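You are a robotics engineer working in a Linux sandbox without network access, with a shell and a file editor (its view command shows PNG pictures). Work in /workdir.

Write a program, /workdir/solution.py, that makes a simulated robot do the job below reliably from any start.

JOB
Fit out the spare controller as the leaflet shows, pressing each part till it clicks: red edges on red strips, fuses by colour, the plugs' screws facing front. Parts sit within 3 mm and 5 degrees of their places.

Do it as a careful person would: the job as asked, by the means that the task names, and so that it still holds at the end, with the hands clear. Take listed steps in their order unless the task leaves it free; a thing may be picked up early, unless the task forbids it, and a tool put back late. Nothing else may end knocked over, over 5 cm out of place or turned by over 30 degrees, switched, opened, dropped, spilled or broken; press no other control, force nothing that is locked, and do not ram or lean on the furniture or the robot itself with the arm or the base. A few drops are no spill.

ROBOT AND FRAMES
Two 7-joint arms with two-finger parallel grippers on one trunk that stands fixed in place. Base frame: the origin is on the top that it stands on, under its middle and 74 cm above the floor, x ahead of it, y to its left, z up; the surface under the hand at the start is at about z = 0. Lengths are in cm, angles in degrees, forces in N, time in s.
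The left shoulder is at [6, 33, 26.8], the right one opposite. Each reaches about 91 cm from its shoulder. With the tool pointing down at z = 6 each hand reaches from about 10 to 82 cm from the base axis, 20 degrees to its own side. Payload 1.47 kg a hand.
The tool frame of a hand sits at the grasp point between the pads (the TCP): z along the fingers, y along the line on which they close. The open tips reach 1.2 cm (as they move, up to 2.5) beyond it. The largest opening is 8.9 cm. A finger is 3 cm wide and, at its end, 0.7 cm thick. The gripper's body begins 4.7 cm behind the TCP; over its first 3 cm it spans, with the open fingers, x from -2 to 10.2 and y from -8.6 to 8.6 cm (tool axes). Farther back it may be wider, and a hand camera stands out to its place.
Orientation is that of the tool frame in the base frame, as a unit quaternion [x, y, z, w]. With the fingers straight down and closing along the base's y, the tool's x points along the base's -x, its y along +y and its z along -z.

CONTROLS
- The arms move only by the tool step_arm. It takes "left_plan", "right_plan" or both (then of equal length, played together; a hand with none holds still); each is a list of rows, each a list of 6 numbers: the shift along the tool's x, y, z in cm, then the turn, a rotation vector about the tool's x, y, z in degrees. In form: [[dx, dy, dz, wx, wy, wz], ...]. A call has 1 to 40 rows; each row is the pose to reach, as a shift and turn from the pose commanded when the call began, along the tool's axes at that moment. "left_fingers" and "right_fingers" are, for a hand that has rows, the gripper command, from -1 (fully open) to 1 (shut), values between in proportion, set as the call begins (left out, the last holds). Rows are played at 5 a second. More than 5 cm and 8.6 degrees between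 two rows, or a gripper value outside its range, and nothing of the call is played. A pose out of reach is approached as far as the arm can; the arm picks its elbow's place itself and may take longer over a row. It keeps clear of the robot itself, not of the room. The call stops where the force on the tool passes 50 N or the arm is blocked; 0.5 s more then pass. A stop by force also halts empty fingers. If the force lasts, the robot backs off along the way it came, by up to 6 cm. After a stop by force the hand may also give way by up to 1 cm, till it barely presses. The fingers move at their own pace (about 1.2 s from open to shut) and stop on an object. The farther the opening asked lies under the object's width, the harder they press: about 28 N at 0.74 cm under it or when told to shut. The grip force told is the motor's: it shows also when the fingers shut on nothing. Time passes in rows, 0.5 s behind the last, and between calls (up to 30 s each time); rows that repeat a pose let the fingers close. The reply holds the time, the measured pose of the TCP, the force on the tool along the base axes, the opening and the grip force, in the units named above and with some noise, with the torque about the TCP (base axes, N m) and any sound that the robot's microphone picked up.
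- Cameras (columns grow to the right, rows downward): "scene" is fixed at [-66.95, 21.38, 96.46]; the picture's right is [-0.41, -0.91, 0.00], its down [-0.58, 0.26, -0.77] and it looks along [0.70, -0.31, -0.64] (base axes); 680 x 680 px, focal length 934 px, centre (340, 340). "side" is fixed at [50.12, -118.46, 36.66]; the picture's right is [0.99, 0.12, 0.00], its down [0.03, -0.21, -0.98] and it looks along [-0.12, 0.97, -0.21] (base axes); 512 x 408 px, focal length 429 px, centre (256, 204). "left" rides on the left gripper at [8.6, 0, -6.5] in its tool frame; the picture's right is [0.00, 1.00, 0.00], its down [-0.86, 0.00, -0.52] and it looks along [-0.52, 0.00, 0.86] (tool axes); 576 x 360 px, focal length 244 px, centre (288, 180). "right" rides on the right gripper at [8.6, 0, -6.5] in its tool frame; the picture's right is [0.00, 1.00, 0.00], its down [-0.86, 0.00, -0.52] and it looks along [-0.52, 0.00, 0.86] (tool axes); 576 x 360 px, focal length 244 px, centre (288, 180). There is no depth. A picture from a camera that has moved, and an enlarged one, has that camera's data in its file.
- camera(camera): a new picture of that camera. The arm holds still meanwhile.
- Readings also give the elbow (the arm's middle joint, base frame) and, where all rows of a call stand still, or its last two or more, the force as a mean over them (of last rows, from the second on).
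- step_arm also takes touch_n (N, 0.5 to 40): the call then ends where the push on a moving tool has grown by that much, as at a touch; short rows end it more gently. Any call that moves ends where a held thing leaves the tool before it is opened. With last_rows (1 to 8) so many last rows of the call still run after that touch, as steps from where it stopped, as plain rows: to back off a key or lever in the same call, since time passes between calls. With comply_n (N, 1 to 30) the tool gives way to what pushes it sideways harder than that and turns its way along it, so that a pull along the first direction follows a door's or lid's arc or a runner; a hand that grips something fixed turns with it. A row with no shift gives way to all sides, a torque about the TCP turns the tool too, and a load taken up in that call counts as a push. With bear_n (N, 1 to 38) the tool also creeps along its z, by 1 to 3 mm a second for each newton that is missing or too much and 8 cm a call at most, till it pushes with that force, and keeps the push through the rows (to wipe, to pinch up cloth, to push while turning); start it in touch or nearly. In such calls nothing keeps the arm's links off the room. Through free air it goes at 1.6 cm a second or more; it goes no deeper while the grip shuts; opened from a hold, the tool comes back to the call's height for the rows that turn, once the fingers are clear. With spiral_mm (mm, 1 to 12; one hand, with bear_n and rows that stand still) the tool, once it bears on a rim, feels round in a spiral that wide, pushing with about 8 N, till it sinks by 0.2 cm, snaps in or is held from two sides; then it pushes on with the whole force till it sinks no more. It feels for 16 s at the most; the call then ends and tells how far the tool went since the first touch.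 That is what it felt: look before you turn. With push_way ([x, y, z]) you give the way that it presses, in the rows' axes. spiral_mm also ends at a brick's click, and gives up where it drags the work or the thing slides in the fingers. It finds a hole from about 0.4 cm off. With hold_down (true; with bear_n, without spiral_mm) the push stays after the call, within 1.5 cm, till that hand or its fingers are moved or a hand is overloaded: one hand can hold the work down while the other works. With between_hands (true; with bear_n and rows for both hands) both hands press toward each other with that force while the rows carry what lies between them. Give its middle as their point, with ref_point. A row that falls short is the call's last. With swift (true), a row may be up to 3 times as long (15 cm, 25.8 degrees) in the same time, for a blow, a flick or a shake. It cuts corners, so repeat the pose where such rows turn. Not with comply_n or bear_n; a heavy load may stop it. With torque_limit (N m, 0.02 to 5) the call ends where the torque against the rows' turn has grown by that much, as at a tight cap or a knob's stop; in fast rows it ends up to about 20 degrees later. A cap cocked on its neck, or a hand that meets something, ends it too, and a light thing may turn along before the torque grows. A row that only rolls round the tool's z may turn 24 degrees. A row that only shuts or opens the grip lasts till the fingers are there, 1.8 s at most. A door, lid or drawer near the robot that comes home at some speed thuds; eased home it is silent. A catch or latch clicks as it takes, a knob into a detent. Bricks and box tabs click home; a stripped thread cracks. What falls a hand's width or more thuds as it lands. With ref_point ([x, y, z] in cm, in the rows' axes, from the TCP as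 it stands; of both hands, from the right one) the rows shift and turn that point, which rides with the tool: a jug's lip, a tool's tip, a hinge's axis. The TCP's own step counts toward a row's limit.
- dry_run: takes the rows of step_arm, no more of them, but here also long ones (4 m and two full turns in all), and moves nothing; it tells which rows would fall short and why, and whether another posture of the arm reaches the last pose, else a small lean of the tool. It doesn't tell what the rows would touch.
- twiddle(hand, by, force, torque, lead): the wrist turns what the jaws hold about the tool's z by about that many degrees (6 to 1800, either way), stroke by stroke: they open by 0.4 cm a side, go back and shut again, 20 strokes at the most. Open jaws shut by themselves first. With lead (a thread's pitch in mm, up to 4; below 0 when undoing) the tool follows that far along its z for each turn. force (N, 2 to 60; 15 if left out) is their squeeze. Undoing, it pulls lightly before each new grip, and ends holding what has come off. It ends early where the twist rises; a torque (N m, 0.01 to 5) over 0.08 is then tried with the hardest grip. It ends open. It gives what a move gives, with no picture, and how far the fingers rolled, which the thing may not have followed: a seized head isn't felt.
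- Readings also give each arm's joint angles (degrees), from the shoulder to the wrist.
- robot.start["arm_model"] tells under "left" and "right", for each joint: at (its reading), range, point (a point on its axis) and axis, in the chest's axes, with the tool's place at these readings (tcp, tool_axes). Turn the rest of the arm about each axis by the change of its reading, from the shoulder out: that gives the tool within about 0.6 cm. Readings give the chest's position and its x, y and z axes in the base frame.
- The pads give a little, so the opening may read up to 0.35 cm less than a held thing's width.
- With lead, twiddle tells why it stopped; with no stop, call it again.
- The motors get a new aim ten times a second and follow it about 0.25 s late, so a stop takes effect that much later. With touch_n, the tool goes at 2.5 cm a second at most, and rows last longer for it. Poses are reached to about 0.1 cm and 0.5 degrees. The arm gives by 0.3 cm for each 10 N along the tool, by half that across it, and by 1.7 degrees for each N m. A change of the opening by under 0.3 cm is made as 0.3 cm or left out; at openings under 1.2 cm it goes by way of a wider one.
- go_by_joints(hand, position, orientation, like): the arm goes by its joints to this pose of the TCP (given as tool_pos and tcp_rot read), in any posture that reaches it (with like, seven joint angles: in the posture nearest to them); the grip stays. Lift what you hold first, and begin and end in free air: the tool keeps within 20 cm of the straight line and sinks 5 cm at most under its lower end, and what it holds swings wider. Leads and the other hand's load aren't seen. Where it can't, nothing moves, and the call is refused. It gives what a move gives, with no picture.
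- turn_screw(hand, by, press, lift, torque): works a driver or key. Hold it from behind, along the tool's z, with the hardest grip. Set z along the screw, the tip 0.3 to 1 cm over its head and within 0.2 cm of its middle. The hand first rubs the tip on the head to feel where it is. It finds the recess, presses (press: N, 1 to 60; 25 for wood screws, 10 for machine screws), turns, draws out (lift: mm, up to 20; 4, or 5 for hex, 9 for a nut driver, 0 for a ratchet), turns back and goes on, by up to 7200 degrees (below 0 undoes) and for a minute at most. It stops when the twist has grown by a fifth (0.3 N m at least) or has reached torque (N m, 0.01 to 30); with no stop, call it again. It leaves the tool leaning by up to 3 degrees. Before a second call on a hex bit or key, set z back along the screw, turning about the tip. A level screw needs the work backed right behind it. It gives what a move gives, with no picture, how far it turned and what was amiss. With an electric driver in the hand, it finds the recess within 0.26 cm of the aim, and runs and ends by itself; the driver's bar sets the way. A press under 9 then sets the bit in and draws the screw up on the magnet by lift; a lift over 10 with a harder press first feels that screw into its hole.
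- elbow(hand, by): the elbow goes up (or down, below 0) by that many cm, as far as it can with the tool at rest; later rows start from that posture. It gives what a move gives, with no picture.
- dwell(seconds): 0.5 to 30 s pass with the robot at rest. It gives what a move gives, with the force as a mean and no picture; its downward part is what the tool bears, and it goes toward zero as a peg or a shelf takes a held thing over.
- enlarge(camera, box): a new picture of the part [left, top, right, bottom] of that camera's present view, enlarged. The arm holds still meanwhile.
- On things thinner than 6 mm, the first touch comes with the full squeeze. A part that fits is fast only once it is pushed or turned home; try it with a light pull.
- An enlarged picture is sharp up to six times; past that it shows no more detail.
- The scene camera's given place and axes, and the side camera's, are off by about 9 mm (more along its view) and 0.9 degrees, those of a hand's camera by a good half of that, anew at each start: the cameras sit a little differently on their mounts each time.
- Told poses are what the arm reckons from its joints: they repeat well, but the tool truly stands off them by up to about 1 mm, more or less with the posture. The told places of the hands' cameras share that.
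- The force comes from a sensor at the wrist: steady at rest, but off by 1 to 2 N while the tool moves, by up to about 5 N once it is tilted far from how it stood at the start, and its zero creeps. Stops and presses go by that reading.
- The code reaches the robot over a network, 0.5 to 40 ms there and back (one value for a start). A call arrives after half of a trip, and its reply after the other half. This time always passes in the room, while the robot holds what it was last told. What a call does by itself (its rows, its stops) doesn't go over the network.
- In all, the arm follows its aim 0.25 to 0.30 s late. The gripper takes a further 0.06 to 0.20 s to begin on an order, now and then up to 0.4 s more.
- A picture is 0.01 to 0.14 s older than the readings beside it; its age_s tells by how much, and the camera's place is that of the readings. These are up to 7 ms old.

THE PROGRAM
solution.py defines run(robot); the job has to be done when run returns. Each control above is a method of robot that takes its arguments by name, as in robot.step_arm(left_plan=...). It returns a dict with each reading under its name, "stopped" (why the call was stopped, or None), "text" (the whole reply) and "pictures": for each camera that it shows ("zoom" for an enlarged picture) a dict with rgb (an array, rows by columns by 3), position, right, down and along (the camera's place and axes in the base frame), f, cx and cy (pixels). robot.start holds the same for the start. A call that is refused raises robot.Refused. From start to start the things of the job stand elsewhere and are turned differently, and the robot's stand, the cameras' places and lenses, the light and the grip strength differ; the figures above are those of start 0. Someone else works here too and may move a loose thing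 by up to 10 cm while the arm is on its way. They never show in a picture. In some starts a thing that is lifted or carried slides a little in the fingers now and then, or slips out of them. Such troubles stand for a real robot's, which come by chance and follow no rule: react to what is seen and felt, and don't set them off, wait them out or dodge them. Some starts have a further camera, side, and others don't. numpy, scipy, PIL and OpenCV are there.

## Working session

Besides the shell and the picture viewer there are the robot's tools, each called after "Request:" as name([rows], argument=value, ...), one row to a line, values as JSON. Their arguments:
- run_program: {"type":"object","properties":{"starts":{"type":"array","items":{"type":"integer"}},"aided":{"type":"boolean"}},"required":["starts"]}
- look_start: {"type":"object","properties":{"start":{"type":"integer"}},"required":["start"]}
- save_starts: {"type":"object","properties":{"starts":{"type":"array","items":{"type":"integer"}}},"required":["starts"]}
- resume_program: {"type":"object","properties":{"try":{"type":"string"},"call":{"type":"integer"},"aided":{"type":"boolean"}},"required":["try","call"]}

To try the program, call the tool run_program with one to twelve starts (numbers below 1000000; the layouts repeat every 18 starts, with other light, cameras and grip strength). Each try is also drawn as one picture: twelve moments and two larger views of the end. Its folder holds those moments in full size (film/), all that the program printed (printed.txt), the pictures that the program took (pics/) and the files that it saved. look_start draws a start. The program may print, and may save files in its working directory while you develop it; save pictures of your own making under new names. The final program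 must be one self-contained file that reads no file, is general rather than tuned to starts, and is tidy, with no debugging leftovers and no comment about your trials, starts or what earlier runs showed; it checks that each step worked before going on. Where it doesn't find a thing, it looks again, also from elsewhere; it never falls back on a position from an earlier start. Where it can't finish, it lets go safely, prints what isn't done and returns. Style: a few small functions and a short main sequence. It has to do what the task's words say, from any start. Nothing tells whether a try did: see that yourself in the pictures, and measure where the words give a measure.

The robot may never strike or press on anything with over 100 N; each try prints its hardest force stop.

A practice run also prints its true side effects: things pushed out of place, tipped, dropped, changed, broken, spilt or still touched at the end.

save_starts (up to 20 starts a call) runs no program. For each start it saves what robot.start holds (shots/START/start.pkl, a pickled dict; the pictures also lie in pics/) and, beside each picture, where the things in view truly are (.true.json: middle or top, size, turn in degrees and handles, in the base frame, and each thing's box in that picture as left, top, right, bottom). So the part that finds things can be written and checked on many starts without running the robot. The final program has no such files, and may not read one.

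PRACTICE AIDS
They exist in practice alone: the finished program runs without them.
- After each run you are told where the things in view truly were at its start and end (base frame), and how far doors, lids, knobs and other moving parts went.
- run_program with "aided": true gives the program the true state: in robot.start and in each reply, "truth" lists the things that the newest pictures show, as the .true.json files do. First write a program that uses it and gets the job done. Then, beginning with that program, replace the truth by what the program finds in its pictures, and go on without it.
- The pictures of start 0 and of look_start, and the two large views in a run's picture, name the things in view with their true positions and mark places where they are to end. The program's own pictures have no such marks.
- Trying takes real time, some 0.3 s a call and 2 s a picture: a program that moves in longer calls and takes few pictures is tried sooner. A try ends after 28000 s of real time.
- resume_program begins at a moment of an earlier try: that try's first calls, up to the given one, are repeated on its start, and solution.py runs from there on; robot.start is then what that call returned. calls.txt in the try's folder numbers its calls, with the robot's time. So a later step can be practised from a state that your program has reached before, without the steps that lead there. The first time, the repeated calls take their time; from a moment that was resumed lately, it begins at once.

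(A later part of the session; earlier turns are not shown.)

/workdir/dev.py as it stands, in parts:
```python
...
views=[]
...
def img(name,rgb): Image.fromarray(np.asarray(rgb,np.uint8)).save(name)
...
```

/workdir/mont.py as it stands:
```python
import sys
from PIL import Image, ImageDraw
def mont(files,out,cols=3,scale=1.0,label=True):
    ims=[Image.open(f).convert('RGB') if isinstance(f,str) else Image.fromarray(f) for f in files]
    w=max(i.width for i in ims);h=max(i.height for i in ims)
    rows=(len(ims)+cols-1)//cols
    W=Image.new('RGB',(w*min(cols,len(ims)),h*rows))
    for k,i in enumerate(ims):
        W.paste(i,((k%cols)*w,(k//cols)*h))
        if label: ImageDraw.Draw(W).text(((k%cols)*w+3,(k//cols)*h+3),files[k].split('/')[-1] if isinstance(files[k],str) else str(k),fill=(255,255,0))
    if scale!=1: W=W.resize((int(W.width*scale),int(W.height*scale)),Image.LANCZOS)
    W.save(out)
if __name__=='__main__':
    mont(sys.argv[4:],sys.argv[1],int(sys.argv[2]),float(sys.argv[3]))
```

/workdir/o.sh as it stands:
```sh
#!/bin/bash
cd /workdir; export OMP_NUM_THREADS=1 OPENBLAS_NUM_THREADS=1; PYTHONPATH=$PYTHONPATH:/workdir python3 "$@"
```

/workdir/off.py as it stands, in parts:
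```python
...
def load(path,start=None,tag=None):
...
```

Request:
run_program(starts=[86,87,88,89,90,91,92,93])

```text
start 86: the program ran to its end; ended at 1866 s after 1028 calls; force stops 0; side effects: none; picture: runs/065_start86/film.png
truly, at the start (base frame, cm): stepper driver middle [36.7, -1.1, 0.7], turned 48.0 degrees; stepper driver middle [20.2, 18.8, 0.7], turned -172.0 degrees; stepper driver middle [9.5, -3.5, 0.7], turned 39.0 degrees; stepper driver middle [45.0, -11.5, 0.7], turned 94.0 degrees; stepper driver middle [25.1, 3.1, 0.7], turned -125.0 degrees; processor board middle [15.3, 10.3, 0.7], turned -111.0 degrees; relay middle [26.5, 28.4, 0.9], turned -19.0 degrees; red fuse middle [42.2, -40.0, 0.2], turned 172.0 degrees; yellow fuse middle [42.1, -22.7, 0.2], turned -92.0 degrees; small terminal plug middle [19.6, -24.3, 1.1], turned -32.0 degrees; medium terminal plug middle [34.8, -18.9, 1.1], turned -19.0 degrees; large terminal plug middle [41.1, -14.6, 1.1], turned -11.0 degrees; fan bridge middle [55.5, -25.7, 2.2], turned 113.0 degrees; fan middle [29.8, -36.4, 0.8], turned 62.0 degrees; controller leaflet middle [48.9, 7.3, 13.3], turned -40.0 degrees; fuse holder middle [46.0, -31.1, 0.6], turned -45.0 degrees
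truly, at the end (base frame, cm): stepper driver middle [22.8, -9.6, 2.7], turned -45.0 degrees; stepper driver middle [24.8, -11.7, 2.6], turned -45.0 degrees; stepper driver middle [20.8, -7.7, 2.7], turned -45.0 degrees; stepper driver middle [26.8, -13.6, 2.6], turned -46.0 degrees; stepper driver middle [18.9, -5.7, 2.6], turned -45.0 degrees; processor board middle [15.6, -9.2, 2.1], turned -45.0 degrees; relay middle [20.0, -13.6, 3.0], turned -45.0 degrees; red fuse middle [22.7, -16.3, 2.4], turned 135.0 degrees; yellow fuse middle [24.7, -18.3, 2.4], turned 135.0 degrees; small terminal plug middle [21.9, -2.7, 2.4], turned -46.0 degrees; medium terminal plug middle [25.2, -6.1, 2.4], turned -45.0 degrees; large terminal plug middle [29.3, -10.2, 2.4], turned -45.0 degrees; fan bridge middle [22.8, -9.7, 3.4], turned 135.0 degrees; fan middle [22.8, -9.7, 5.8], turned 135.0 degrees; controller leaflet middle [48.9, 7.3, 13.3], turned -40.0 degrees; fuse holder middle [46.0, -31.1, 0.6], turned -45.0 degrees

start 87: the program ran to its end; ended at 2691 s after 1755 calls; force stops 0; side effects: none; picture: runs/065_start87/film.png
truly, at the start (base frame, cm): stepper driver middle [6.3, 8.2, 0.7], turned 130.0 degrees; stepper driver middle [25.9, 25.2, 0.7], turned 23.0 degrees; stepper driver middle [27.4, 6.8, 0.7], turned 36.0 degrees; stepper driver middle [29.9, 0.8, 0.7], turned 53.0 degrees; stepper driver middle [28.1, 17.5, 0.7], turned -69.0 degrees; processor board middle [28.3, 40.5, 0.7], turned -94.0 degrees; relay middle [38.2, 41.0, 0.9], turned 64.0 degrees; red fuse middle [20.8, -23.6, 0.2], turned -100.0 degrees; yellow fuse middle [21.2, -27.2, 1.4], turned -91.0 degrees; small terminal plug middle [10.1, -12.5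, 1.1], turned -65.0 degrees; medium terminal plug middle [29.6, -5.1, 1.1], turned -107.0 degrees; large terminal plug middle [31.8, -9.8, 1.1], turned -102.0 degrees; fan bridge middle [33.0, -26.9, 2.2], turned -20.0 degrees; fan middle [15.2, -26.0, 0.8], turned -171.0 degrees; controller leaflet middle [50.5, 9.6, 13.3], turned -89.0 degrees; fuse holder middle [21.2, -29.2, 0.6], turned -91.0 degrees
truly, at the end (base frame, cm): 
stepper driver 2: the stepper driver 2 slipped out of the fingers
stepper driver 3: no hand can get at the stepper driver 3
stepper driver 3: no hand can get at the stepper driver 3
stepper driver 5: the stepper driver 5 is nowhere to be found
stepper driver 5: the stepper driver 5 is nowhere to be found
stepper driver 5: the stepper driver 5 is nowhere to be found
stepper driver 5: the stepper driver 5 is nowhere to be found
stepper driver 5: the stepper driver 5 is nowhere to be found
stepper driver 5: the yellow fuse slipped out of the fingers
stepper driver 5: no hand can get at the stepper driver 5
stepper driver 5: the stepper driver 5 is nowhere to be found
stepper driver 5: the stepper driver 5 is nowhere to be found
stepper driver 5: no hand can get at the stepper driver 5
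stepper driver 5: no hand can get at the stepper driver 5
stepper driver 5: the stepper driver 5 is nowhere to be found
stepper driver 5: the stepper driver 5 is nowhere to be found
stepper driver 5: no hand can get at the stepper driver 5
stepper driver 5: the stepper driver 5 is nowhere to be found
Stopped: the stepper driver 5 could not be handled. Not fitted: stepper driver 5, processor board, relay, red fuse, yellow fuse, 3-pole plug, 4-pole plug, 6-pole plug, fan bridge, fan

start 88: the program ran to its end; ended at 1748 s after 975 calls; force stops 0; side effects: none; picture: runs/065_start88/film.png
truly, at the start (base frame, cm): stepper driver middle [42.0, -7.8, 0.7], turned -56.0 degrees; stepper driver middle [42.6, 11.5, 0.7], turned -62.0 degrees; stepper driver middle [17.7, 3.7, 0.7], turned 110.0 degrees; stepper driver middle [35.6, 3.9, 0.7], turned 125.0 degrees; stepper driver middle [40.7, -12.7, 0.7], turned 43.0 degrees; processor board middle [49.2, 10.3, 0.7], turned 156.0 degrees; relay middle [31.9, 9.6, 0.9], turned -159.0 degrees; red fuse middle [30.0, -52.3, 0.2], turned 153.0 degrees; yellow fuse middle [21.0, -40.5, 1.4], turned -57.0 degrees; small terminal plug middle [29.7, -37.8, 1.1], turned -61.0 degrees; medium terminal plug middle [18.6, -17.3, 1.1], turned -69.0 degrees; large terminal plug middle [33.5, -29.1, 0.7], turned 91.0 degrees; fan bridge middle [41.6, -31.7, 2.2], turned -102.0 degrees; fan middle [38.3, -55.3, 0.8], turned -67.0 degrees; controller leaflet middle [59.0, -17.4, 13.3], turned -84.0 degrees; spacer middle [23.8, -69.5, 0.5], turned -90.0 degrees
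truly, at the end (base frame, cm): stepper driver middle [29.3, -7.4, 2.6], turned -90.0 degrees; stepper driver middle [29.3, -13.0, 2.6], turned -90.0 degrees; stepper driver middle [29.3, -18.6, 2.6], turned -90.0 degrees; stepper driver middle [29.3, -15.8, 2.6], turned -91.0 degrees; stepper driver middle [29.3, -10.2, 2.6], turned -91.0 degrees; processor board middle [24.5, -7.6, 2.1], turned -90.0 degrees; relay middle [24.5, -13.8, 3.0], turned 91.0 degrees; red fuse middle [24.5, -17.6, 2.4], turned 90.0 degrees; yellow fuse middle [24.5, -20.4, 2.4], turned 91.0 degrees; small terminal plug middle [33.5, -7.4, 2.4], turned -89.0 degrees; medium terminal plug middle [33.5, -12.2, 2.4], turned -90.0 degrees; large terminal plug middle [33.5, -18.0, 2.4], turned -90.0 degrees; fan bridge middle [29.3, -13.0, 3.4], turned -90.0 degrees; fan middle [29.3, -13.0, 5.8], turned 0.0 degrees; whale rib middle [19.5, 46.7, 5.1], turned 0.0 degrees; fuse holder middle [22.1, -42.1, 0.6], turned -58.0 degrees

start 89: the program ran to its end; ended at 2142 s after 1175 calls; force stops 0; side effects: none; picture: runs/065_start89/film.png
truly, at the start (base frame, cm): stepper driver middle [40.3, -7.3, 0.7], turned 60.0 degrees; stepper driver middle [20.4, -10.4, 0.7], turned 116.0 degrees; stepper driver middle [29.7, 10.9, 0.7], turned -167.0 degrees; stepper driver middle [46.5, 12.3, 0.7], turned 94.0 degrees; stepper driver middle [37.0, 1.5, 0.7], turned -95.0 degrees; processor board middle [13.2, -1.9, 0.7], turned 81.0 degrees; relay middle [38.5, 12.5, 0.9], turned -11.0 degrees; red fuse middle [40.7, -51.7, 0.2], turned 88.0 degrees; yellow fuse middle [21.5, -37.3, 0.2], turned -168.0 degrees; small terminal plug middle [24.1, -29.9, 1.1],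 turned -94.0 degrees; medium terminal plug middle [33.6, -29.3, 1.1], turned -88.0 degrees; large terminal plug middle [43.2, -30.0, 1.1], turned -107.0 degrees; fan bridge middle [25.1, -56.7, 2.2], turned 4.0 degrees; fan middle [38.1, -43.9, 0.8], turned -121.0 degrees; controller leaflet middle [59.8, -15.2, 13.3], turned -90.0 degrees; fuse holder middle [30.5, -44.5, 0.6], turned -90.0 degrees
truly, at the end (base frame, cm): stepper driver middle [29.3, -10.2, 2.6], turned -90.0 degrees; stepper driver middle [29.3, -13.0, 2.6], turned -90.0 degrees; stepper driver middle [29.3, -15.8, 2.6], turned -90.0 degrees; stepper driver middle [29.3, -18.6, 2.6], turned -91.0 degrees; stepper driver middle [29.3, -7.4, 2.6], turned -90.0 degrees; processor board middle [24.5, -7.5, 2.1], turned -91.0 degrees; relay middle [24.5, -13.8, 3.0], turned 91.0 degrees; red fuse middle [24.5, -17.6, 2.4], turned -90.0 degrees; yellow fuse middle [24.5, -20.4, 2.4], turned 90.0 degrees; small terminal plug middle [33.5, -7.4, 2.4], turned -90.0 degrees; medium terminal plug middle [33.5, -12.2, 2.4], turned -90.0 degrees; large terminal plug middle [33.5, -18.0, 2.4], turned -90.0 degrees; fan bridge middle [29.3, -13.0, 3.4], turned 90.0 degrees; fan middle [29.3, -13.0, 5.8], turned -90.0 degrees; whale rib middle [19.5, 46.7, 5.1], turned 0.0 degrees; fuse holder middle [30.5, -44.5, 0.6], turned -90.0 degrees
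stepper driver 5: the fingers missed the stepper driver 5
processor board: the processor board is caught
yellow fuse: the yellow fuse slipped out of the fingers
6-pole plug: the 6-pole plug isn't where it should be in the fingers

start 90: the program ran to its end; ended at 2043 s after 1118 calls; force stops 0; side effects: none; picture: runs/065_start90/film.png
truly, at the start (base frame, cm): stepper driver middle [27.2, -33.1, 0.7], turned 84.0 degrees; stepper driver middle [43.8, -23.6, 0.7], turned 151.0 degrees; stepper driver middle [22.8, -1.5, 0.7], turned 107.0 degrees; stepper driver middle [20.5, -27.1, 0.7], turned -97.0 degrees; stepper driver middle [20.3, 20.1, 0.7], turned 130.0 degrees; processor board middle [37.1, -7.0, 0.7], turned 48.0 degrees; relay middle [10.3, 2.7, 0.9], turned 160.0 degrees; red fuse middle [53.1, -37.1, 1.4], turned -74.0 degrees; yellow fuse middle [52.0, -33.2, 1.4], turned -74.0 degrees; small terminal plug middle [44.6, -29.8, 0.7], turned 1.0 degrees; medium terminal plug middle [43.1, -13.9, 1.1], turned -44.0 degrees; large terminal plug middle [47.9, -26.6, 1.1], turned -54.0 degrees; fan bridge middle [72.6, -30.2, 2.2], turned -107.0 degrees; fan middle [41.0, -37.4, 0.8], turned -138.0 degrees; controller leaflet middle [56.4, -1.9, 13.3], turned -54.0 degrees; fuse holder middle [52.5, -35.1, 0.6], turned -74.0 degrees
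truly, at the end (base frame, cm): stepper driver middle [25.9, -12.8, 2.7], turned -45.0 degrees; stepper driver middle [27.9, -14.8, 2.6], turned -45.0 degrees; stepper driver middle [31.9, -18.7, 2.6], turned -45.0 degrees; stepper driver middle [29.9, -16.7, 2.6], turned -45.0 degrees; stepper driver middle [33.9, -20.7, 2.6], turned -45.0 degrees; processor board middle [22.7, -16.3, 2.1], turned -45.0 degrees; relay middle [27.0, -20.7, 3.1], turned 136.0 degrees; red fuse middle [29.8, -23.4, 2.4], turned -44.0 degrees; yellow fuse middle [31.8, -25.4, 2.4], turned -45.0 degrees; small terminal plug middle [28.9, -9.8, 2.4], turned -45.0 degrees; medium terminal plug middle [32.3, -13.2, 2.4], turned -45.0 degrees; large terminal plug middle [36.4, -17.3, 2.4], turned -45.0 degrees; fan bridge middle [29.9, -16.7, 3.4], turned -45.0 degrees; fan middle [29.9, -16.7, 5.8], turned -135.0 degrees
stepper driver 4: the stepper driver 4 slipped out of the fingers
relay: the relay slipped out of the fingers
fan: the fingers missed the fan

start 91: the program ran to its end; ended at 2342 s after 1313 calls; force stops 0; side effects: none; picture: runs/065_start91/film.png
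truly, at the start (base frame, cm): stepper driver middle [46.1, -13.1, 0.7], turned -71.0 degrees; stepper driver middle [45.3, 15.1, 0.7], turned -48.0 degrees; stepper driver middle [36.6, 12.2, 0.7], turned -99.0 degrees; stepper driver middle [17.3, -12.1, 0.7], turned -55.0 degrees; stepper driver middle [35.2, 7.0, 0.7], turned -11.0 degrees; processor board middle [24.3, 9.2, 0.7], turned -134.0 degrees; relay middle [39.7, -16.8, 0.9], turned -10.0 degrees; red fuse middle [38.5, -57.3, 0.2], turned 4.0 degrees; yellow fuse middle [25.5, -38.9, 0.2], turned -42.0 degrees; small terminal plug middle [33.0, -33.5, 0.7], turned -148.0 degrees; medium terminal plug middle [27.9, -26.4, 0.7], turned 28.0 degrees; large terminal plug middle [23.2, -29.0, 1.1], turned -90.0 degrees; fan bridge middle [40.2, -31.3, 2.2], turned -85.0 degrees; fan middle [22.1, -48.5, 0.8], turned 104.0 degrees; controller leaflet middle [60.8, -8.0, 13.3], turned -95.0 degrees; fuse holder middle [30.5, -44.5, 0.6], turned -90.0 degrees
truly, at the end (base frame, cm): stepper driver middle [29.3, -10.2, 2.6], turned -91.0 degrees; stepper driver middle [29.3, -13.0, 2.6], turned -89.0 degrees; stepper driver middle [29.3, -15.8, 2.6], turned -91.0 degrees; stepper driver middle [29.3, -7.4, 2.6], turned -90.0 degrees; stepper driver middle [29.3, -18.6, 2.6], turned -89.0 degrees; processor board middle [24.5, -7.6, 2.1], turned -90.0 degrees; relay middle [24.5, -13.8, 3.0], turned 91.0 degrees; red fuse middle [24.5, -17.6, 2.4], turned 91.0 degrees; yellow fuse middle [24.5, -20.4, 2.4], turned 90.0 degrees; small terminal plug middle [33.5, -7.4, 2.4], turned -89.0 degrees; medium terminal plug middle [33.5, -12.2, 2.4], turned -90.0 degrees; large terminal plug middle [33.5,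 -18.0, 2.4], turned -91.0 degrees; fan bridge middle [29.3, -13.0, 3.4], turned -90.0 degrees; fan middle [29.3, -13.0, 5.8], turned -90.0 degrees; whale rib middle [19.5, 46.7, 5.1], turned 0.0 degrees; fuse holder middle [30.5, -44.5, 0.6], turned -90.0 degrees
stepper driver 3: the stepper driver 3 didn't click
stepper driver 3: the fingers missed the stepper driver 3
6-pole plug: the left hand was held up on its way
6-pole plug: the left hand was held up on its way
6-pole plug: the left hand was held up on its way
6-pole plug: the left hand was held up on its way

start 92: the program ran to its end; ended at 1855 s after 1009 calls; force stops 0; side effects: none; picture: runs/065_start92/film.png
truly, at the start (base frame, cm): stepper driver middle [28.8, -2.8, 0.7], turned 42.0 degrees; stepper driver middle [25.4, 26.1, 0.7], turned 37.0 degrees; stepper driver middle [31.3, 1.9, 0.7], turned -27.0 degrees; stepper driver middle [1.8, -19.0, 0.7], turned -169.0 degrees; stepper driver middle [21.7, -21.1, 0.8], turned 16.0 degrees; processor board middle [43.1, -14.9, 0.7], turned -86.0 degrees; relay middle [17.6, -0.8, 0.9], turned -29.0 degrees; red fuse middle [52.3, -44.4, 0.2], turned 108.0 degrees; yellow fuse middle [56.0, -29.9, 1.4], turned -41.0 degrees; small terminal plug middle [48.1, -23.5, 1.1], turned -66.0 degrees; medium terminal plug middle [37.2, -23.2, 0.7], turned -110.0 degrees; large terminal plug middle [32.9, -27.7, 1.1], turned -43.0 degrees; fan bridge middle [67.1, -16.7, 2.2], turned 118.0 degrees; fan middle [29.0, -42.8, 0.8], turned -40.0 degrees; controller leaflet middle [46.3, 8.1, 13.3], turned -43.0 degrees; fuse holder middle [57.5, -31.3, 0.6], turned -41.0 degrees
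truly, at the end (base frame, cm): stepper driver middle [24.4, -11.3, 2.6], turned -45.0 degrees; stepper driver middle [28.3, -15.2, 2.6], turned -45.0 degrees; stepper driver middle [26.4, -13.2, 2.6], turned -45.0 degrees; stepper driver middle [30.3, -17.2, 2.6], turned -46.0 degrees; stepper driver middle [22.4, -9.3, 2.6], turned -45.0 degrees; processor board middle [19.1, -12.8, 2.1], turned -45.0 degrees; relay middle [23.5, -17.2, 3.0], turned 136.0 degrees; red fuse middle [26.2, -19.9, 2.4], turned -45.0 degrees; yellow fuse middle [28.2, -21.8, 2.4], turned -45.0 degrees; small terminal plug middle [25.4, -6.3, 2.4], turned -44.0 degrees; medium terminal plug middle [28.8, -9.7, 2.4], turned -45.0 degrees; large terminal plug middle [32.9, -13.8, 2.4], turned -45.0 degrees; fan bridge middle [26.4, -13.2, 3.4], turned 135.0 degrees; fan middle [26.4, -13.2, 5.8], turned 45.0 degrees; controller leaflet middle [46.3, 8.1, 13.3], turned -43.0 degrees

start 93: the program ran to its end; ended at 1742 s after 998 calls; force stops 0; side effects: none; picture: runs/065_start93/film.png
truly, at the start (base frame, cm): stepper driver middle [25.7, -26.0, 0.7], turned 83.0 degrees; stepper driver middle [18.6, -2.4, 0.7], turned 110.0 degrees; stepper driver middle [29.5, -12.7, 0.7], turned -62.0 degrees; stepper driver middle [50.9, -30.0, 0.7], turned 169.0 degrees; stepper driver middle [46.9, -19.7, 0.7], turned -154.0 degrees; processor board middle [36.8, -8.0, 0.7], turned -94.0 degrees; relay middle [26.6, -4.3, 0.9], turned -134.0 degrees; red fuse middle [57.0, -55.8, 1.4], turned -18.0 degrees; yellow fuse middle [52.0, -44.0, 0.2], turned -88.0 degrees; small terminal plug middle [43.0, -45.0, 1.1], turned -22.0 degrees; medium terminal plug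 middle [33.0, -38.4, 0.7], turned -144.0 degrees; large terminal plug middle [50.6, -15.8, 0.7], turned -73.0 degrees; fan bridge middle [76.0, -28.4, 2.2], turned -54.0 degrees; fan middle [57.7, -37.3, 0.8], turned 128.0 degrees; controller leaflet middle [55.2, 2.0, 13.3], turned -50.0 degrees; fuse holder middle [55.1, -55.2, 0.6], turned -18.0 degrees
truly, at the end (base frame, cm): stepper driver middle [39.0, -25.8, 2.6], turned -45.0 degrees; stepper driver middle [41.0, -27.8, 2.6], turned -45.0 degrees; stepper driver middle [35.0, -21.8, 2.6], turned -45.0 degrees; stepper driver middle [37.0, -23.8, 2.7], turned -44.0 degrees; stepper driver middle [33.0, -19.9, 2.6], turned -45.0 degrees; processor board middle [29.7, -23.4, 2.1], turned -45.0 degrees; relay middle [34.2, -27.8, 3.0], turned 135.0 degrees; red fuse middle [36.9, -30.5, 2.4], turned -45.0 degrees; yellow fuse middle [38.8, -32.4, 2.4], turned 135.0 degrees; small terminal plug middle [36.0, -16.9, 2.4], turned -45.0 degrees; medium terminal plug middle [39.4, -20.3, 2.4], turned -45.0 degrees; large terminal plug middle [43.5, -24.4, 2.4], turned -44.0 degrees; fan bridge middle [37.0, -23.8, 3.4], turned -45.0 degrees; fan middle [37.0, -23.8, 5.8], turned 135.0 degrees
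```

```bash
cd /workdir; for d in runs/065_*; do echo $d $(grep -h -e 'hardest press' -e leant $d/dbg.txt | head -1 | cut -c1-200); done; sed -n '/===== stepper driver 2/,$p' runs/065_start87/dbg.txt | grep -v -e guess -e '^track' -e '^  bear' -e '\[o' -e facing | cut -c1-200 | head -120
```

```text
runs/065_start86
runs/065_start87
runs/065_start88
runs/065_start89
runs/065_start90
runs/065_start91
runs/065_start92
runs/065_start93
===== stepper driver 2 t=211.6 cpu 55
inspect right [27.9  7.2  1. ] stepper driver 2 quality 0.69 t=223 False
ways []
ways ['1.4 l loose 1.4', '1.5 r loose 1.4', '1.6 l loose 1.4', '1.7 r loose 1.4']
hover left [ 0.01 -0.04  0.01  0.06 -0.15 -0.18] share 0.50 tilt 0
table at 0.029069481755343407
grasp 2.05 2.030000000000001 28.0 [-0.7  0.1  2. ]
   CARRY left [28.  7.  9.] [ 25. -12.  10.] top 10 now [ 25. -12.   9.] dq 30
put down [ 24. -12.   0.] 0 49
inspect left [ 24.5 -11.7   1. ] stepper driver 2 quality 0.71 t=280 False
ways ['1.6 l low 1.4', '2.3 r low 1.4', '2.8 l low 1.4', '3.0 l low 1.4']
hover left [ 0.01 -0.01  0.03  0.22 -0.37 -0.15] share 0.46 tilt 14
grasp 2.05 2.03 27.8 [-0.2 -0.3 -0.3]
REFUSED left [ 60.6  11.9   2.  126.1  21.1  41.9  82.8] [ 61.699  10.75   -6.007 134.909  -0.481 -12.077  27.731]
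   CARRY left [ 25. -12.  10.] [ 34. -14.  13.] top 13 now [ 34. -14.  13.] dq 28
   CARRY left [ 34. -14.  13.] [ 39. -16.  19.] top 19 now [ 40. -16.  19.] dq 27
   CARRY left [ 40. -16.  19.] [40. -9. 14.] top 19 now [40. -9. 14.] dq 41
take 1.27 1.3 [-0.7 -0.1 -0.2] [ 0.1 -0.4 -0.6] [0. 0. 0. 0. 0. 0.]
   ~ go_by_joints #221 t=338.6 ['heard: thud', 'stopped (right hand): the held thing left the tool; the commanded pose is now the measured one']
   CARRY right [ 40. -13.  16.] [19. 10. 11.] top 16 now [37. -8. 16.] dq 62
TROUBLE stepper driver 2 the stepper driver 2 slipped out of the fingers t=339
strays [] []
inspect left [30.3  1.3  1. ] stepper driver 2 quality 0.64 t=359 False
ways ['2.0 l low 1.4', '3.3 r low 1.4', '3.4 l low 1.4', '3.4 l low 1.4']
hover left [ 0.02 -0.01  0.04  0.39 -0.09 -0.24] share 0.51 tilt 14
grasp 2.05 2.03 28.0 [ 0.  -0.6 -0.3]
   CARRY left [30.  1. 10.] [36. -7. 11.] top 11 now [36. -7. 11.] dq 38
   CARRY left [36. -7. 11.] [ 27. -18.  16.] top 16 now [ 27. -18.  16.] dq 38
   CARRY left [ 27. -18.  16.] [40. -9. 14.] top 16 now [40. -9. 14.] dq 20
take 1.33 1.3 [0.5 0.1 0.1] [-0.6 -1.1 -0.8] [0. 0. 0. 0. 0. 0.]
   CARRY right [ 40. -13.  16.] [19. 10. 11.] top 16 now [19. 10. 11.] dq 61
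watch True hidden 0.42 own 0.24 bearing 125
lined [-0.04 -0.01  0.75 -0.07  0.23  0.19] rim 0.58 seat [-2.8   0.8   1.47]
   ~ step_arm #285 t=446.0 ['heard: snap']
seated [-0.05  0.    0.06  0.16 -0.33 -0.19] proud 0.07 True
FITTED stepper driver 2 True t=453
===== stepper driver 3 t=452.8 cpu 117
inspect right [5.8 8.6 1. ] stepper driver 3 quality 0.67 t=469 False
ways []
ways ['6.3 l loose 1.4', '6.3 l loose 1.4']
ways ['5.7 r loose 1.4', '5.7 r loose 1.4', '5.7 r loose 1.4', '5.8 r loose 1.4']
inspect right [12.2 14.7  1. ] fan bridge quality 0.01 t=520 False
TROUBLE stepper driver 3 no hand can get at the stepper driver 3 t=520
strays [] []
inspect right [5.8 8.6 1. ] stepper driver 3 quality 0.69 t=542 False
ways []
ways ['6.5 l loose 1.4', '6.6 l loose 1.4', '7.1 l loose 1.4']
ways ['6.2 r loose 1.4', '6.3 r loose 1.4', '6.6 r loose 1.4', '6.6 l loose 1.4']
inspect right [12.2 14.7  1. ] fan bridge quality 0.01 t=592 False
TROUBLE stepper driver 3 no hand can get at the stepper driver 3 t=592
strays [] []
inspect right [5.8 8.6 1. ] stepper driver 3 quality 0.68 t=613 False
ways []
ways ['3.8 l loose 1.4', '4.9 r loose 1.4', '5.1 l loose 1.4', '5.1 r loose 1.4']
hover left [-0.01  0.07  0.01 -0.32  0.38 -0.54] share 0.80 tilt 0
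table at 0.02382616924014691
grasp 2.08 2.268564498636937 27.5 [-1.  -1.   2.5]
   ELBOW left #385 elbow 8.2 tool 6.1 gap 35.1 [ 87.6 -34.3   2.3 171.    2.   44.1  19.9]
   CARRY left [ 6.  9. 10.] [10.  9. 18.] top 18 now [10.  9. 18.] dq 21
   CARRY left [10.  9. 18.] [ 24. -11.  10.] top 19 now [ 24. -11.   9.] dq 59
put down [ 24. -12.   0.] 0 49
strays [] []
inspect left [ 23.4 -11.6   1. ] stepper driver 3 quality 0.76 t=689 False
ways ['2.2 l low 1.4', '3.8 r low 1.4', '3.9 l low 1.4', '4.1 r low 1.4']
hover left [ 0.    0.03  0.   -0.14  0.38 -0.15] share 0.76 tilt 15
grasp 2.05 2.03 27.6 [ 0.2 -0.3 -0.5]
   CARRY left [ 23. -12.  10.] [37. 14. 15.] top 15 now [37. 14. 15.] dq 90
take 1.33 1.3 [-0.8 -0.7 -0.3] [ 0.8  0.  -1. ] [0. 0. 0. 0. 0. 0.]
   CARRY right [36. 10. 16.] [24. 14. 15.] top 16 now [24. 14. 15.] dq 66
   CARRY right [24. 14. 15.] [19.  7. 11.] top 15 now [19.  7. 11.] dq 66
watch True hidden 0.32 own 0.24 bearing 55
lined [ 0.02 -0.    0.81 -0.03 -0.03  0.2 ] rim 0.58 seat [0.   0.8  1.47]
   ~ step_arm #446 t=769.5 ['heard: snap']
seated [-0.02  0.02  0.02 -0.28  1.17 -0.  ] proud 0.04 True
FITTED stepper driver 3 True t=778
===== stepper driver 4 t=778.1 cpu 238
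inspect left [26.5 25.4  1. ] stepper driver 4 quality 0.65 t=798 False
ways ['2.0 l low 1.4', '2.7 r low 1.4', '3.0 l low 1.4', '3.5 r low 1.4']
hover left [ 0.   -0.02 -0.02  0.12 -0.15 -0.16] share 0.51 tilt 14
grasp 2.05 2.03 27.8 [ 0.6  0.  -0.2]
   CARRY left [27. 26. 10.] [32.  4. 21.] top 21 now [32.  4. 21.] dq 42
REFUSED left [ 52.8 -26.5  -5.7 152.    1.8  35.2  34.3] [ 64.886  21.396 -23.857 148.127 -23.805 -49.794 -11.479]
   CARRY left [32.  4. 21.] [41. -4. 17.] top 21 now [40. -4. 17.] dq 42
   CARRY left [40. -4. 17.] [40. -9. 14.] top 17 now [40. -9. 14.] dq 42
take 1.27 1.3 [-0.2 -0.1 -0.3] [ 0.2 -0.7 -0.5] [0. 0. 0. 0. 0. 0.]
   CARRY right [ 40. -13.  16.] [19.  4. 11.] top 16 now [19.  4. 11.] dq 62
watch True hidden 0.33 own 0.28 bearing 55
lined [ 0.02 -0.01  0.73  0.04  0.13 -0.24] rim 0.58 seat [2.8  0.8  1.47]
   ~ step_arm #514 t=892.4 ['heard: snap']
seated [-0.03 -0.01  0.01 -0.59  1.8   0.1 ] proud 0.05 True
FITTED stepper driver 4 True t=901
===== stepper driver 5 t=901.0 cpu 271
inspect left [ 22.5 -24.1   1. ] stepper driver 5 quality 0.61 t=925 False
ways []
inspect left [ 20. -24.   1.] red fuse quality 0.82 t=962 False
ways ['9.2 l loose 1.4', '9.2 l loose 1.4', '9.6 l loose 1.0', '9.7 l loose 1.0']
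hover left [ 0.01  0.04  0.03 -0.06 -0.13  0.01] share 0.74 tilt 3
table at 0.0033701883806975808
grasp 1.89 1.8849999999999993 27.9 [ 0.6 -0.4  0.1]
   CARRY left [ 19. -22.  10.] [ 30. -11.  14.] top 14 now [ 30. -11.  14.] dq 40
   CARRY left [ 30. -11.  14.] [ 22. -11.  10.] top 14 now [ 22. -11.  10.] dq 19
put down [ 24. -12.   0.] 0 49
inspect left [ 22.5 -24.1   1. ] stepper driver 5 quality 0.07 t=1010 False
TROUBLE stepper driver 5 the stepper driver 5 is nowhere to be found t=1098
strays [] []
inspect left [ 22.6 -24.2   1. ] stepper driver 5 quality 0.05 t=1122 False
TROUBLE stepper driver 5 the stepper driver 5 is nowhere to be found t=1217
strays [] []
inspect left [ 22.5 -24.2   1. ] stepper driver 5 quality 0.09 t=1242 False
inspect left [ 22.5 -24.2   1. ] stepper driver 5 quality 0.12 t=1242 True
TROUBLE stepper driver 5 the stepper driver 5 is nowhere to be found t=1342
strays [] []
inspect right [ 22.5 -24.2   1. ] stepper driver 5 quality 0.42 t=1361 False
inspect right [ 22.5 -24.2   1. ] stepper driver 5 quality 0.35 t=1361 True
TROUBLE stepper driver 5 the stepper driver 5 is nowhere to be found t=1456
strays [] [0.4]
inspect left [ 22.5 -24.1   1. ] stepper driver 5 quality 0.37 t=1482 False
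inspect left [ 22.5 -24.1   1. ] stepper driver 5 quality 0.06 t=1482 True
TROUBLE stepper driver 5 the stepper driver 5 is nowhere to be found t=1578
strays [] []
```

View /workdir/runs/065_start87/film.png

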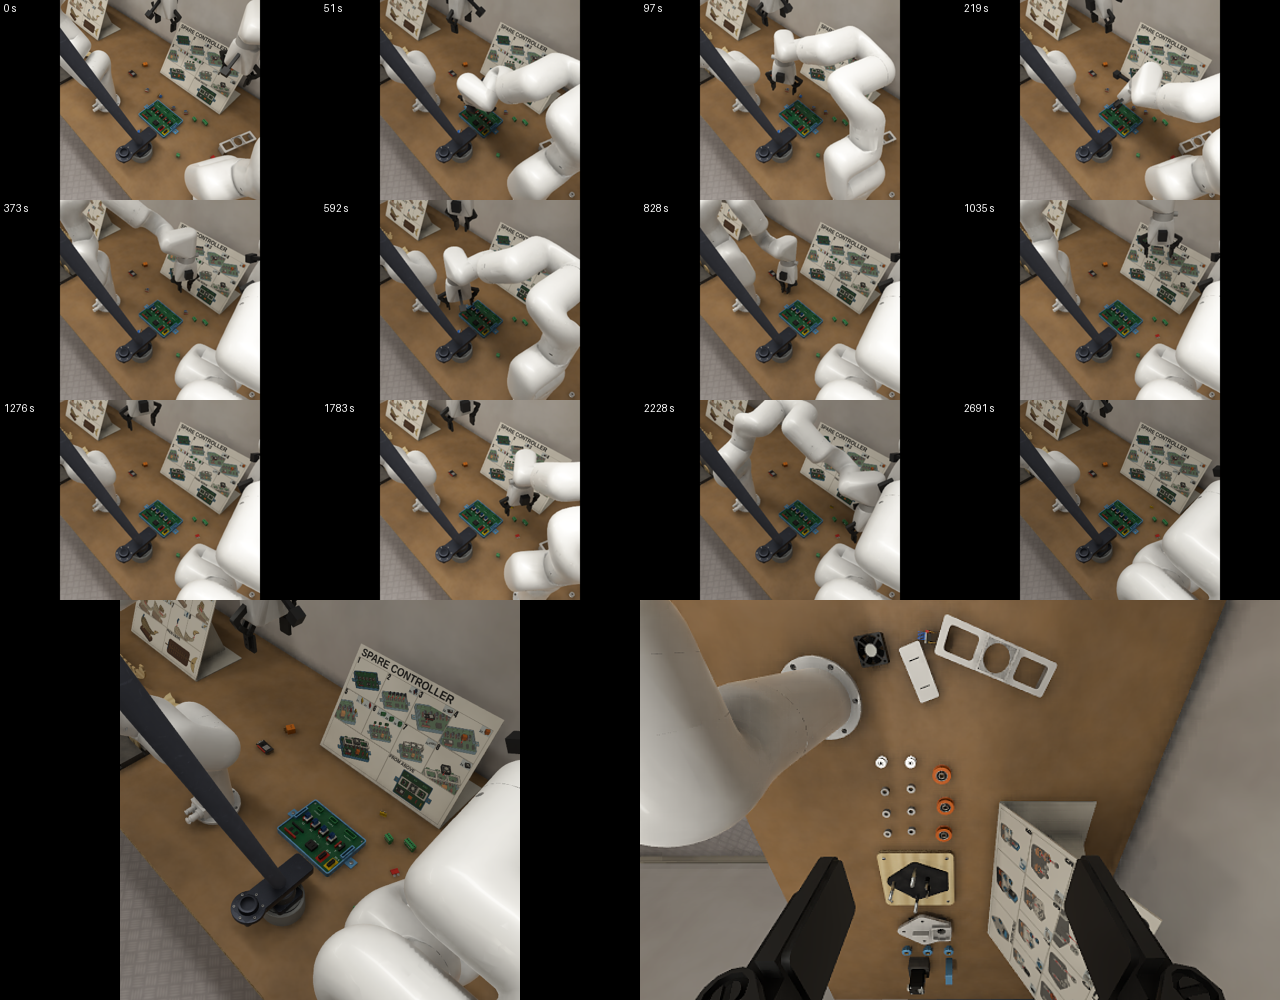

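```bash
cd /workdir; sed -n '/t=1578/,$p' runs/065_start87/dbg.txt | grep -v -e guess -e '^track' -e '^  bear' -e '\[o' -e facing -e CARRY -e '^strays'| cut -c1-160 | head -70; cat > t12.py <<'E'
from off import *
R=pickle.load(open('runs/065_start87/views.pkl','rb'))['views']
S=[r for r in R if r.get('part')=='stepper driver 5' and r['tag'] in('part','wide')]
pickle.dump(S,open('/tmp/p87.pkl','wb'))
print([(i,r['tag'],r['side'][0],r.get('second')) for i,r in enumerate(S)])
for k,r in enumerate(S[:12]): dev.img('/tmp/q%02d.png'%k,r['rgb'])
E
./o.sh t12.py; python3 mont.py /tmp/m.png 3 .8 /tmp/q[01][0-9].png
```

```text
TROUBLE stepper driver 5 the stepper driver 5 is nowhere to be found t=1578
inspect right [ 22.5 -24.3   1. ] stepper driver 5 quality 0.61 t=1596 False
ways []
ways ['14.0 l loose 0.6']
ways ['14.8 l loose 0.6']
inspect left [ 23.  -27.1   1. ] processor board quality 0.17 t=1628 False
inspect left [ 21.2 -27.1   1. ] yellow fuse quality 0.71 t=1644 False
ways ['4.9 l loose 1.4', '4.9 r loose 1.4', '5.0 r loose 1.4', '5.1 l loose 1.4']
hover left [-0.01 -0.01 -0.    0.35 -0.07 -0.23] share 0.65 tilt 13
grasp 0.53 1.0565857966569652 26.3 [ 1.2 -0.9 -0.7]
put down [33.  6.  0.] 0 49
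   ~ step_arm #1128 t=1675.5 ['stopped in row 4 (left hand): the held thing left the tool; the commanded pose is now the measured o']
TROUBLE stepper driver 5 the yellow fuse slipped out of the fingers t=1676
inspect right [ 22.6 -24.3   1. ] stepper driver 5 quality 0.62 t=1697 False
ways []
inspect left [ 25.3 -24.4   1. ] processor board quality 0.00 t=1730 False
inspect right [ 23.6 -12.6   1. ] fan bridge quality 0.00 t=1752 False
inspect right [ 23.6 -12.6   1. ] fan bridge quality 0.01 t=1752 True
TROUBLE stepper driver 5 no hand can get at the stepper driver 5 t=1752
inspect left [ 22.5 -24.2   1. ] stepper driver 5 quality 0.13 t=1800 False
inspect left [ 22.5 -24.2   1. ] stepper driver 5 quality 0.11 t=1800 True
TROUBLE stepper driver 5 the stepper driver 5 is nowhere to be found t=1892
inspect right [ 22.6 -24.3   1. ] stepper driver 5 quality 0.42 t=1913 False
inspect right [ 22.6 -24.3   1. ] stepper driver 5 quality 0.06 t=1913 True
TROUBLE stepper driver 5 the stepper driver 5 is nowhere to be found t=2010
inspect right [ 22.6 -24.2   1. ] stepper driver 5 quality 0.54 t=2030 False
ways []
inspect left [ 22.4 -24.5   1. ] processor board quality 0.13 t=2059 False
inspect left [ 22.4 -24.5   1. ] fan quality 0.18 t=2059 True
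inspect right [ 15.2 -26.    1. ] fan bridge quality 0.10 t=2102 False
inspect right [ 15.2 -26.    1. ] fan bridge quality 0.13 t=2102 True
inspect right [ 25.2 -25.4   1. ] processor board quality 0.04 t=2140 False
TROUBLE stepper driver 5 no hand can get at the stepper driver 5 t=2140
inspect right [ 22.6 -24.3   1. ] stepper driver 5 quality 0.58 t=2163 False
ways []
inspect left [ 21.8 -29.1   1. ] fan bridge quality 0.29 t=2197 False
inspect left [ 21.8 -29.1   1. ] fan bridge quality 0.13 t=2197 True
TROUBLE stepper driver 5 no hand can get at the stepper driver 5 t=2197
inspect left [ 22.5 -24.2   1. ] stepper driver 5 quality 0.09 t=2252 False
inspect left [ 22.5 -24.2   1. ] stepper driver 5 quality 0.12 t=2252 True
TROUBLE stepper driver 5 the stepper driver 5 is nowhere to be found t=2355
inspect right [ 22.6 -24.3   1. ] stepper driver 5 quality 0.37 t=2375 False
inspect right [ 22.6 -24.3   1. ] stepper driver 5 quality 0.39 t=2375 True
TROUBLE stepper driver 5 the stepper driver 5 is nowhere to be found t=2473
inspect right [ 22.6 -24.3   1. ] stepper driver 5 quality 0.52 t=2494 False
ways []
inspect right [ 25.6 -23.9   1. ] fan quality 0.00 t=2523 False
inspect right [ 23.6 -12.7   1. ] fan bridge quality 0.00 t=2540 False
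inspect right [ 23.6 -12.7   1. ] fan bridge quality 0.00 t=2540 True
TROUBLE stepper driver 5 no hand can get at the stepper driver 5 t=2540
inspect right [ 22.5 -24.2   1. ] stepper driver 5 quality 0.07 t=2584 False
inspect right [ 22.5 -24.2   1. ] stepper driver 5 quality 0.08 t=2584 True
TROUBLE stepper driver 5 the stepper driver 5 is nowhere to be found t=2685
[(0, 'wide', 'l', None), (1, 'part', 'l', 0), (2, 'part', 'l', 1), (3, 'wide', 'l', None), (4, 'part', 'l', 0), (5, 'part', 'l', 1), (6, 'wide', 'l', None), (7, 'part', 'l', 0), (8, 'part', 'l', 1), (9, 'wide', 'l', None), (10, 'part', 'l', 0), (11, 'part', 'l', 1), (12, 'wide', 'r', None), (13, 'part', 'r', 0), (14, 'part', 'r', 1), (15, 'wide', 'l', None), (16, 'part', 'l', 0), (17, 'part', 'l', 1), (18, 'wide', 'r', None), (19, 'part', 'r', 0), (20, 'part', 'r', 1), (21, 'wide', 'r', None), (22, 'part', 'r', 0), (23, 'part', 'r', 1), (24, 'wide', 'l', None), (25, 'part', 'l', 0), (26, 'part', 'l', 1), (27, 'wide', 'r', None), (28, 'part', 'r', 0), (29, 'part', 'r', 1), (30, 'wide', 'r', None), (31, 'part', 'r', 0), (32, 'part', 'r', 1), (33, 'wide', 'r', None), (34, 'part', 'r', 0), (35, 'part', 'r', 1), (36, 'wide', 'l', None), (37, 'part', 'l', 0), (38, 'part', 'l', 1), (39, 'wide', 'r', None), (40, 'part', 'r', 0), (41, 'part', 'r', 1), (42, 'wide', 'r', None), (43, 'part', 'r', 0), (44, 'part', 'r', 1), (45, 'wide', 'r', None), (46, 'part', 'r', 0), (47, 'part', 'r', 1)]
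```

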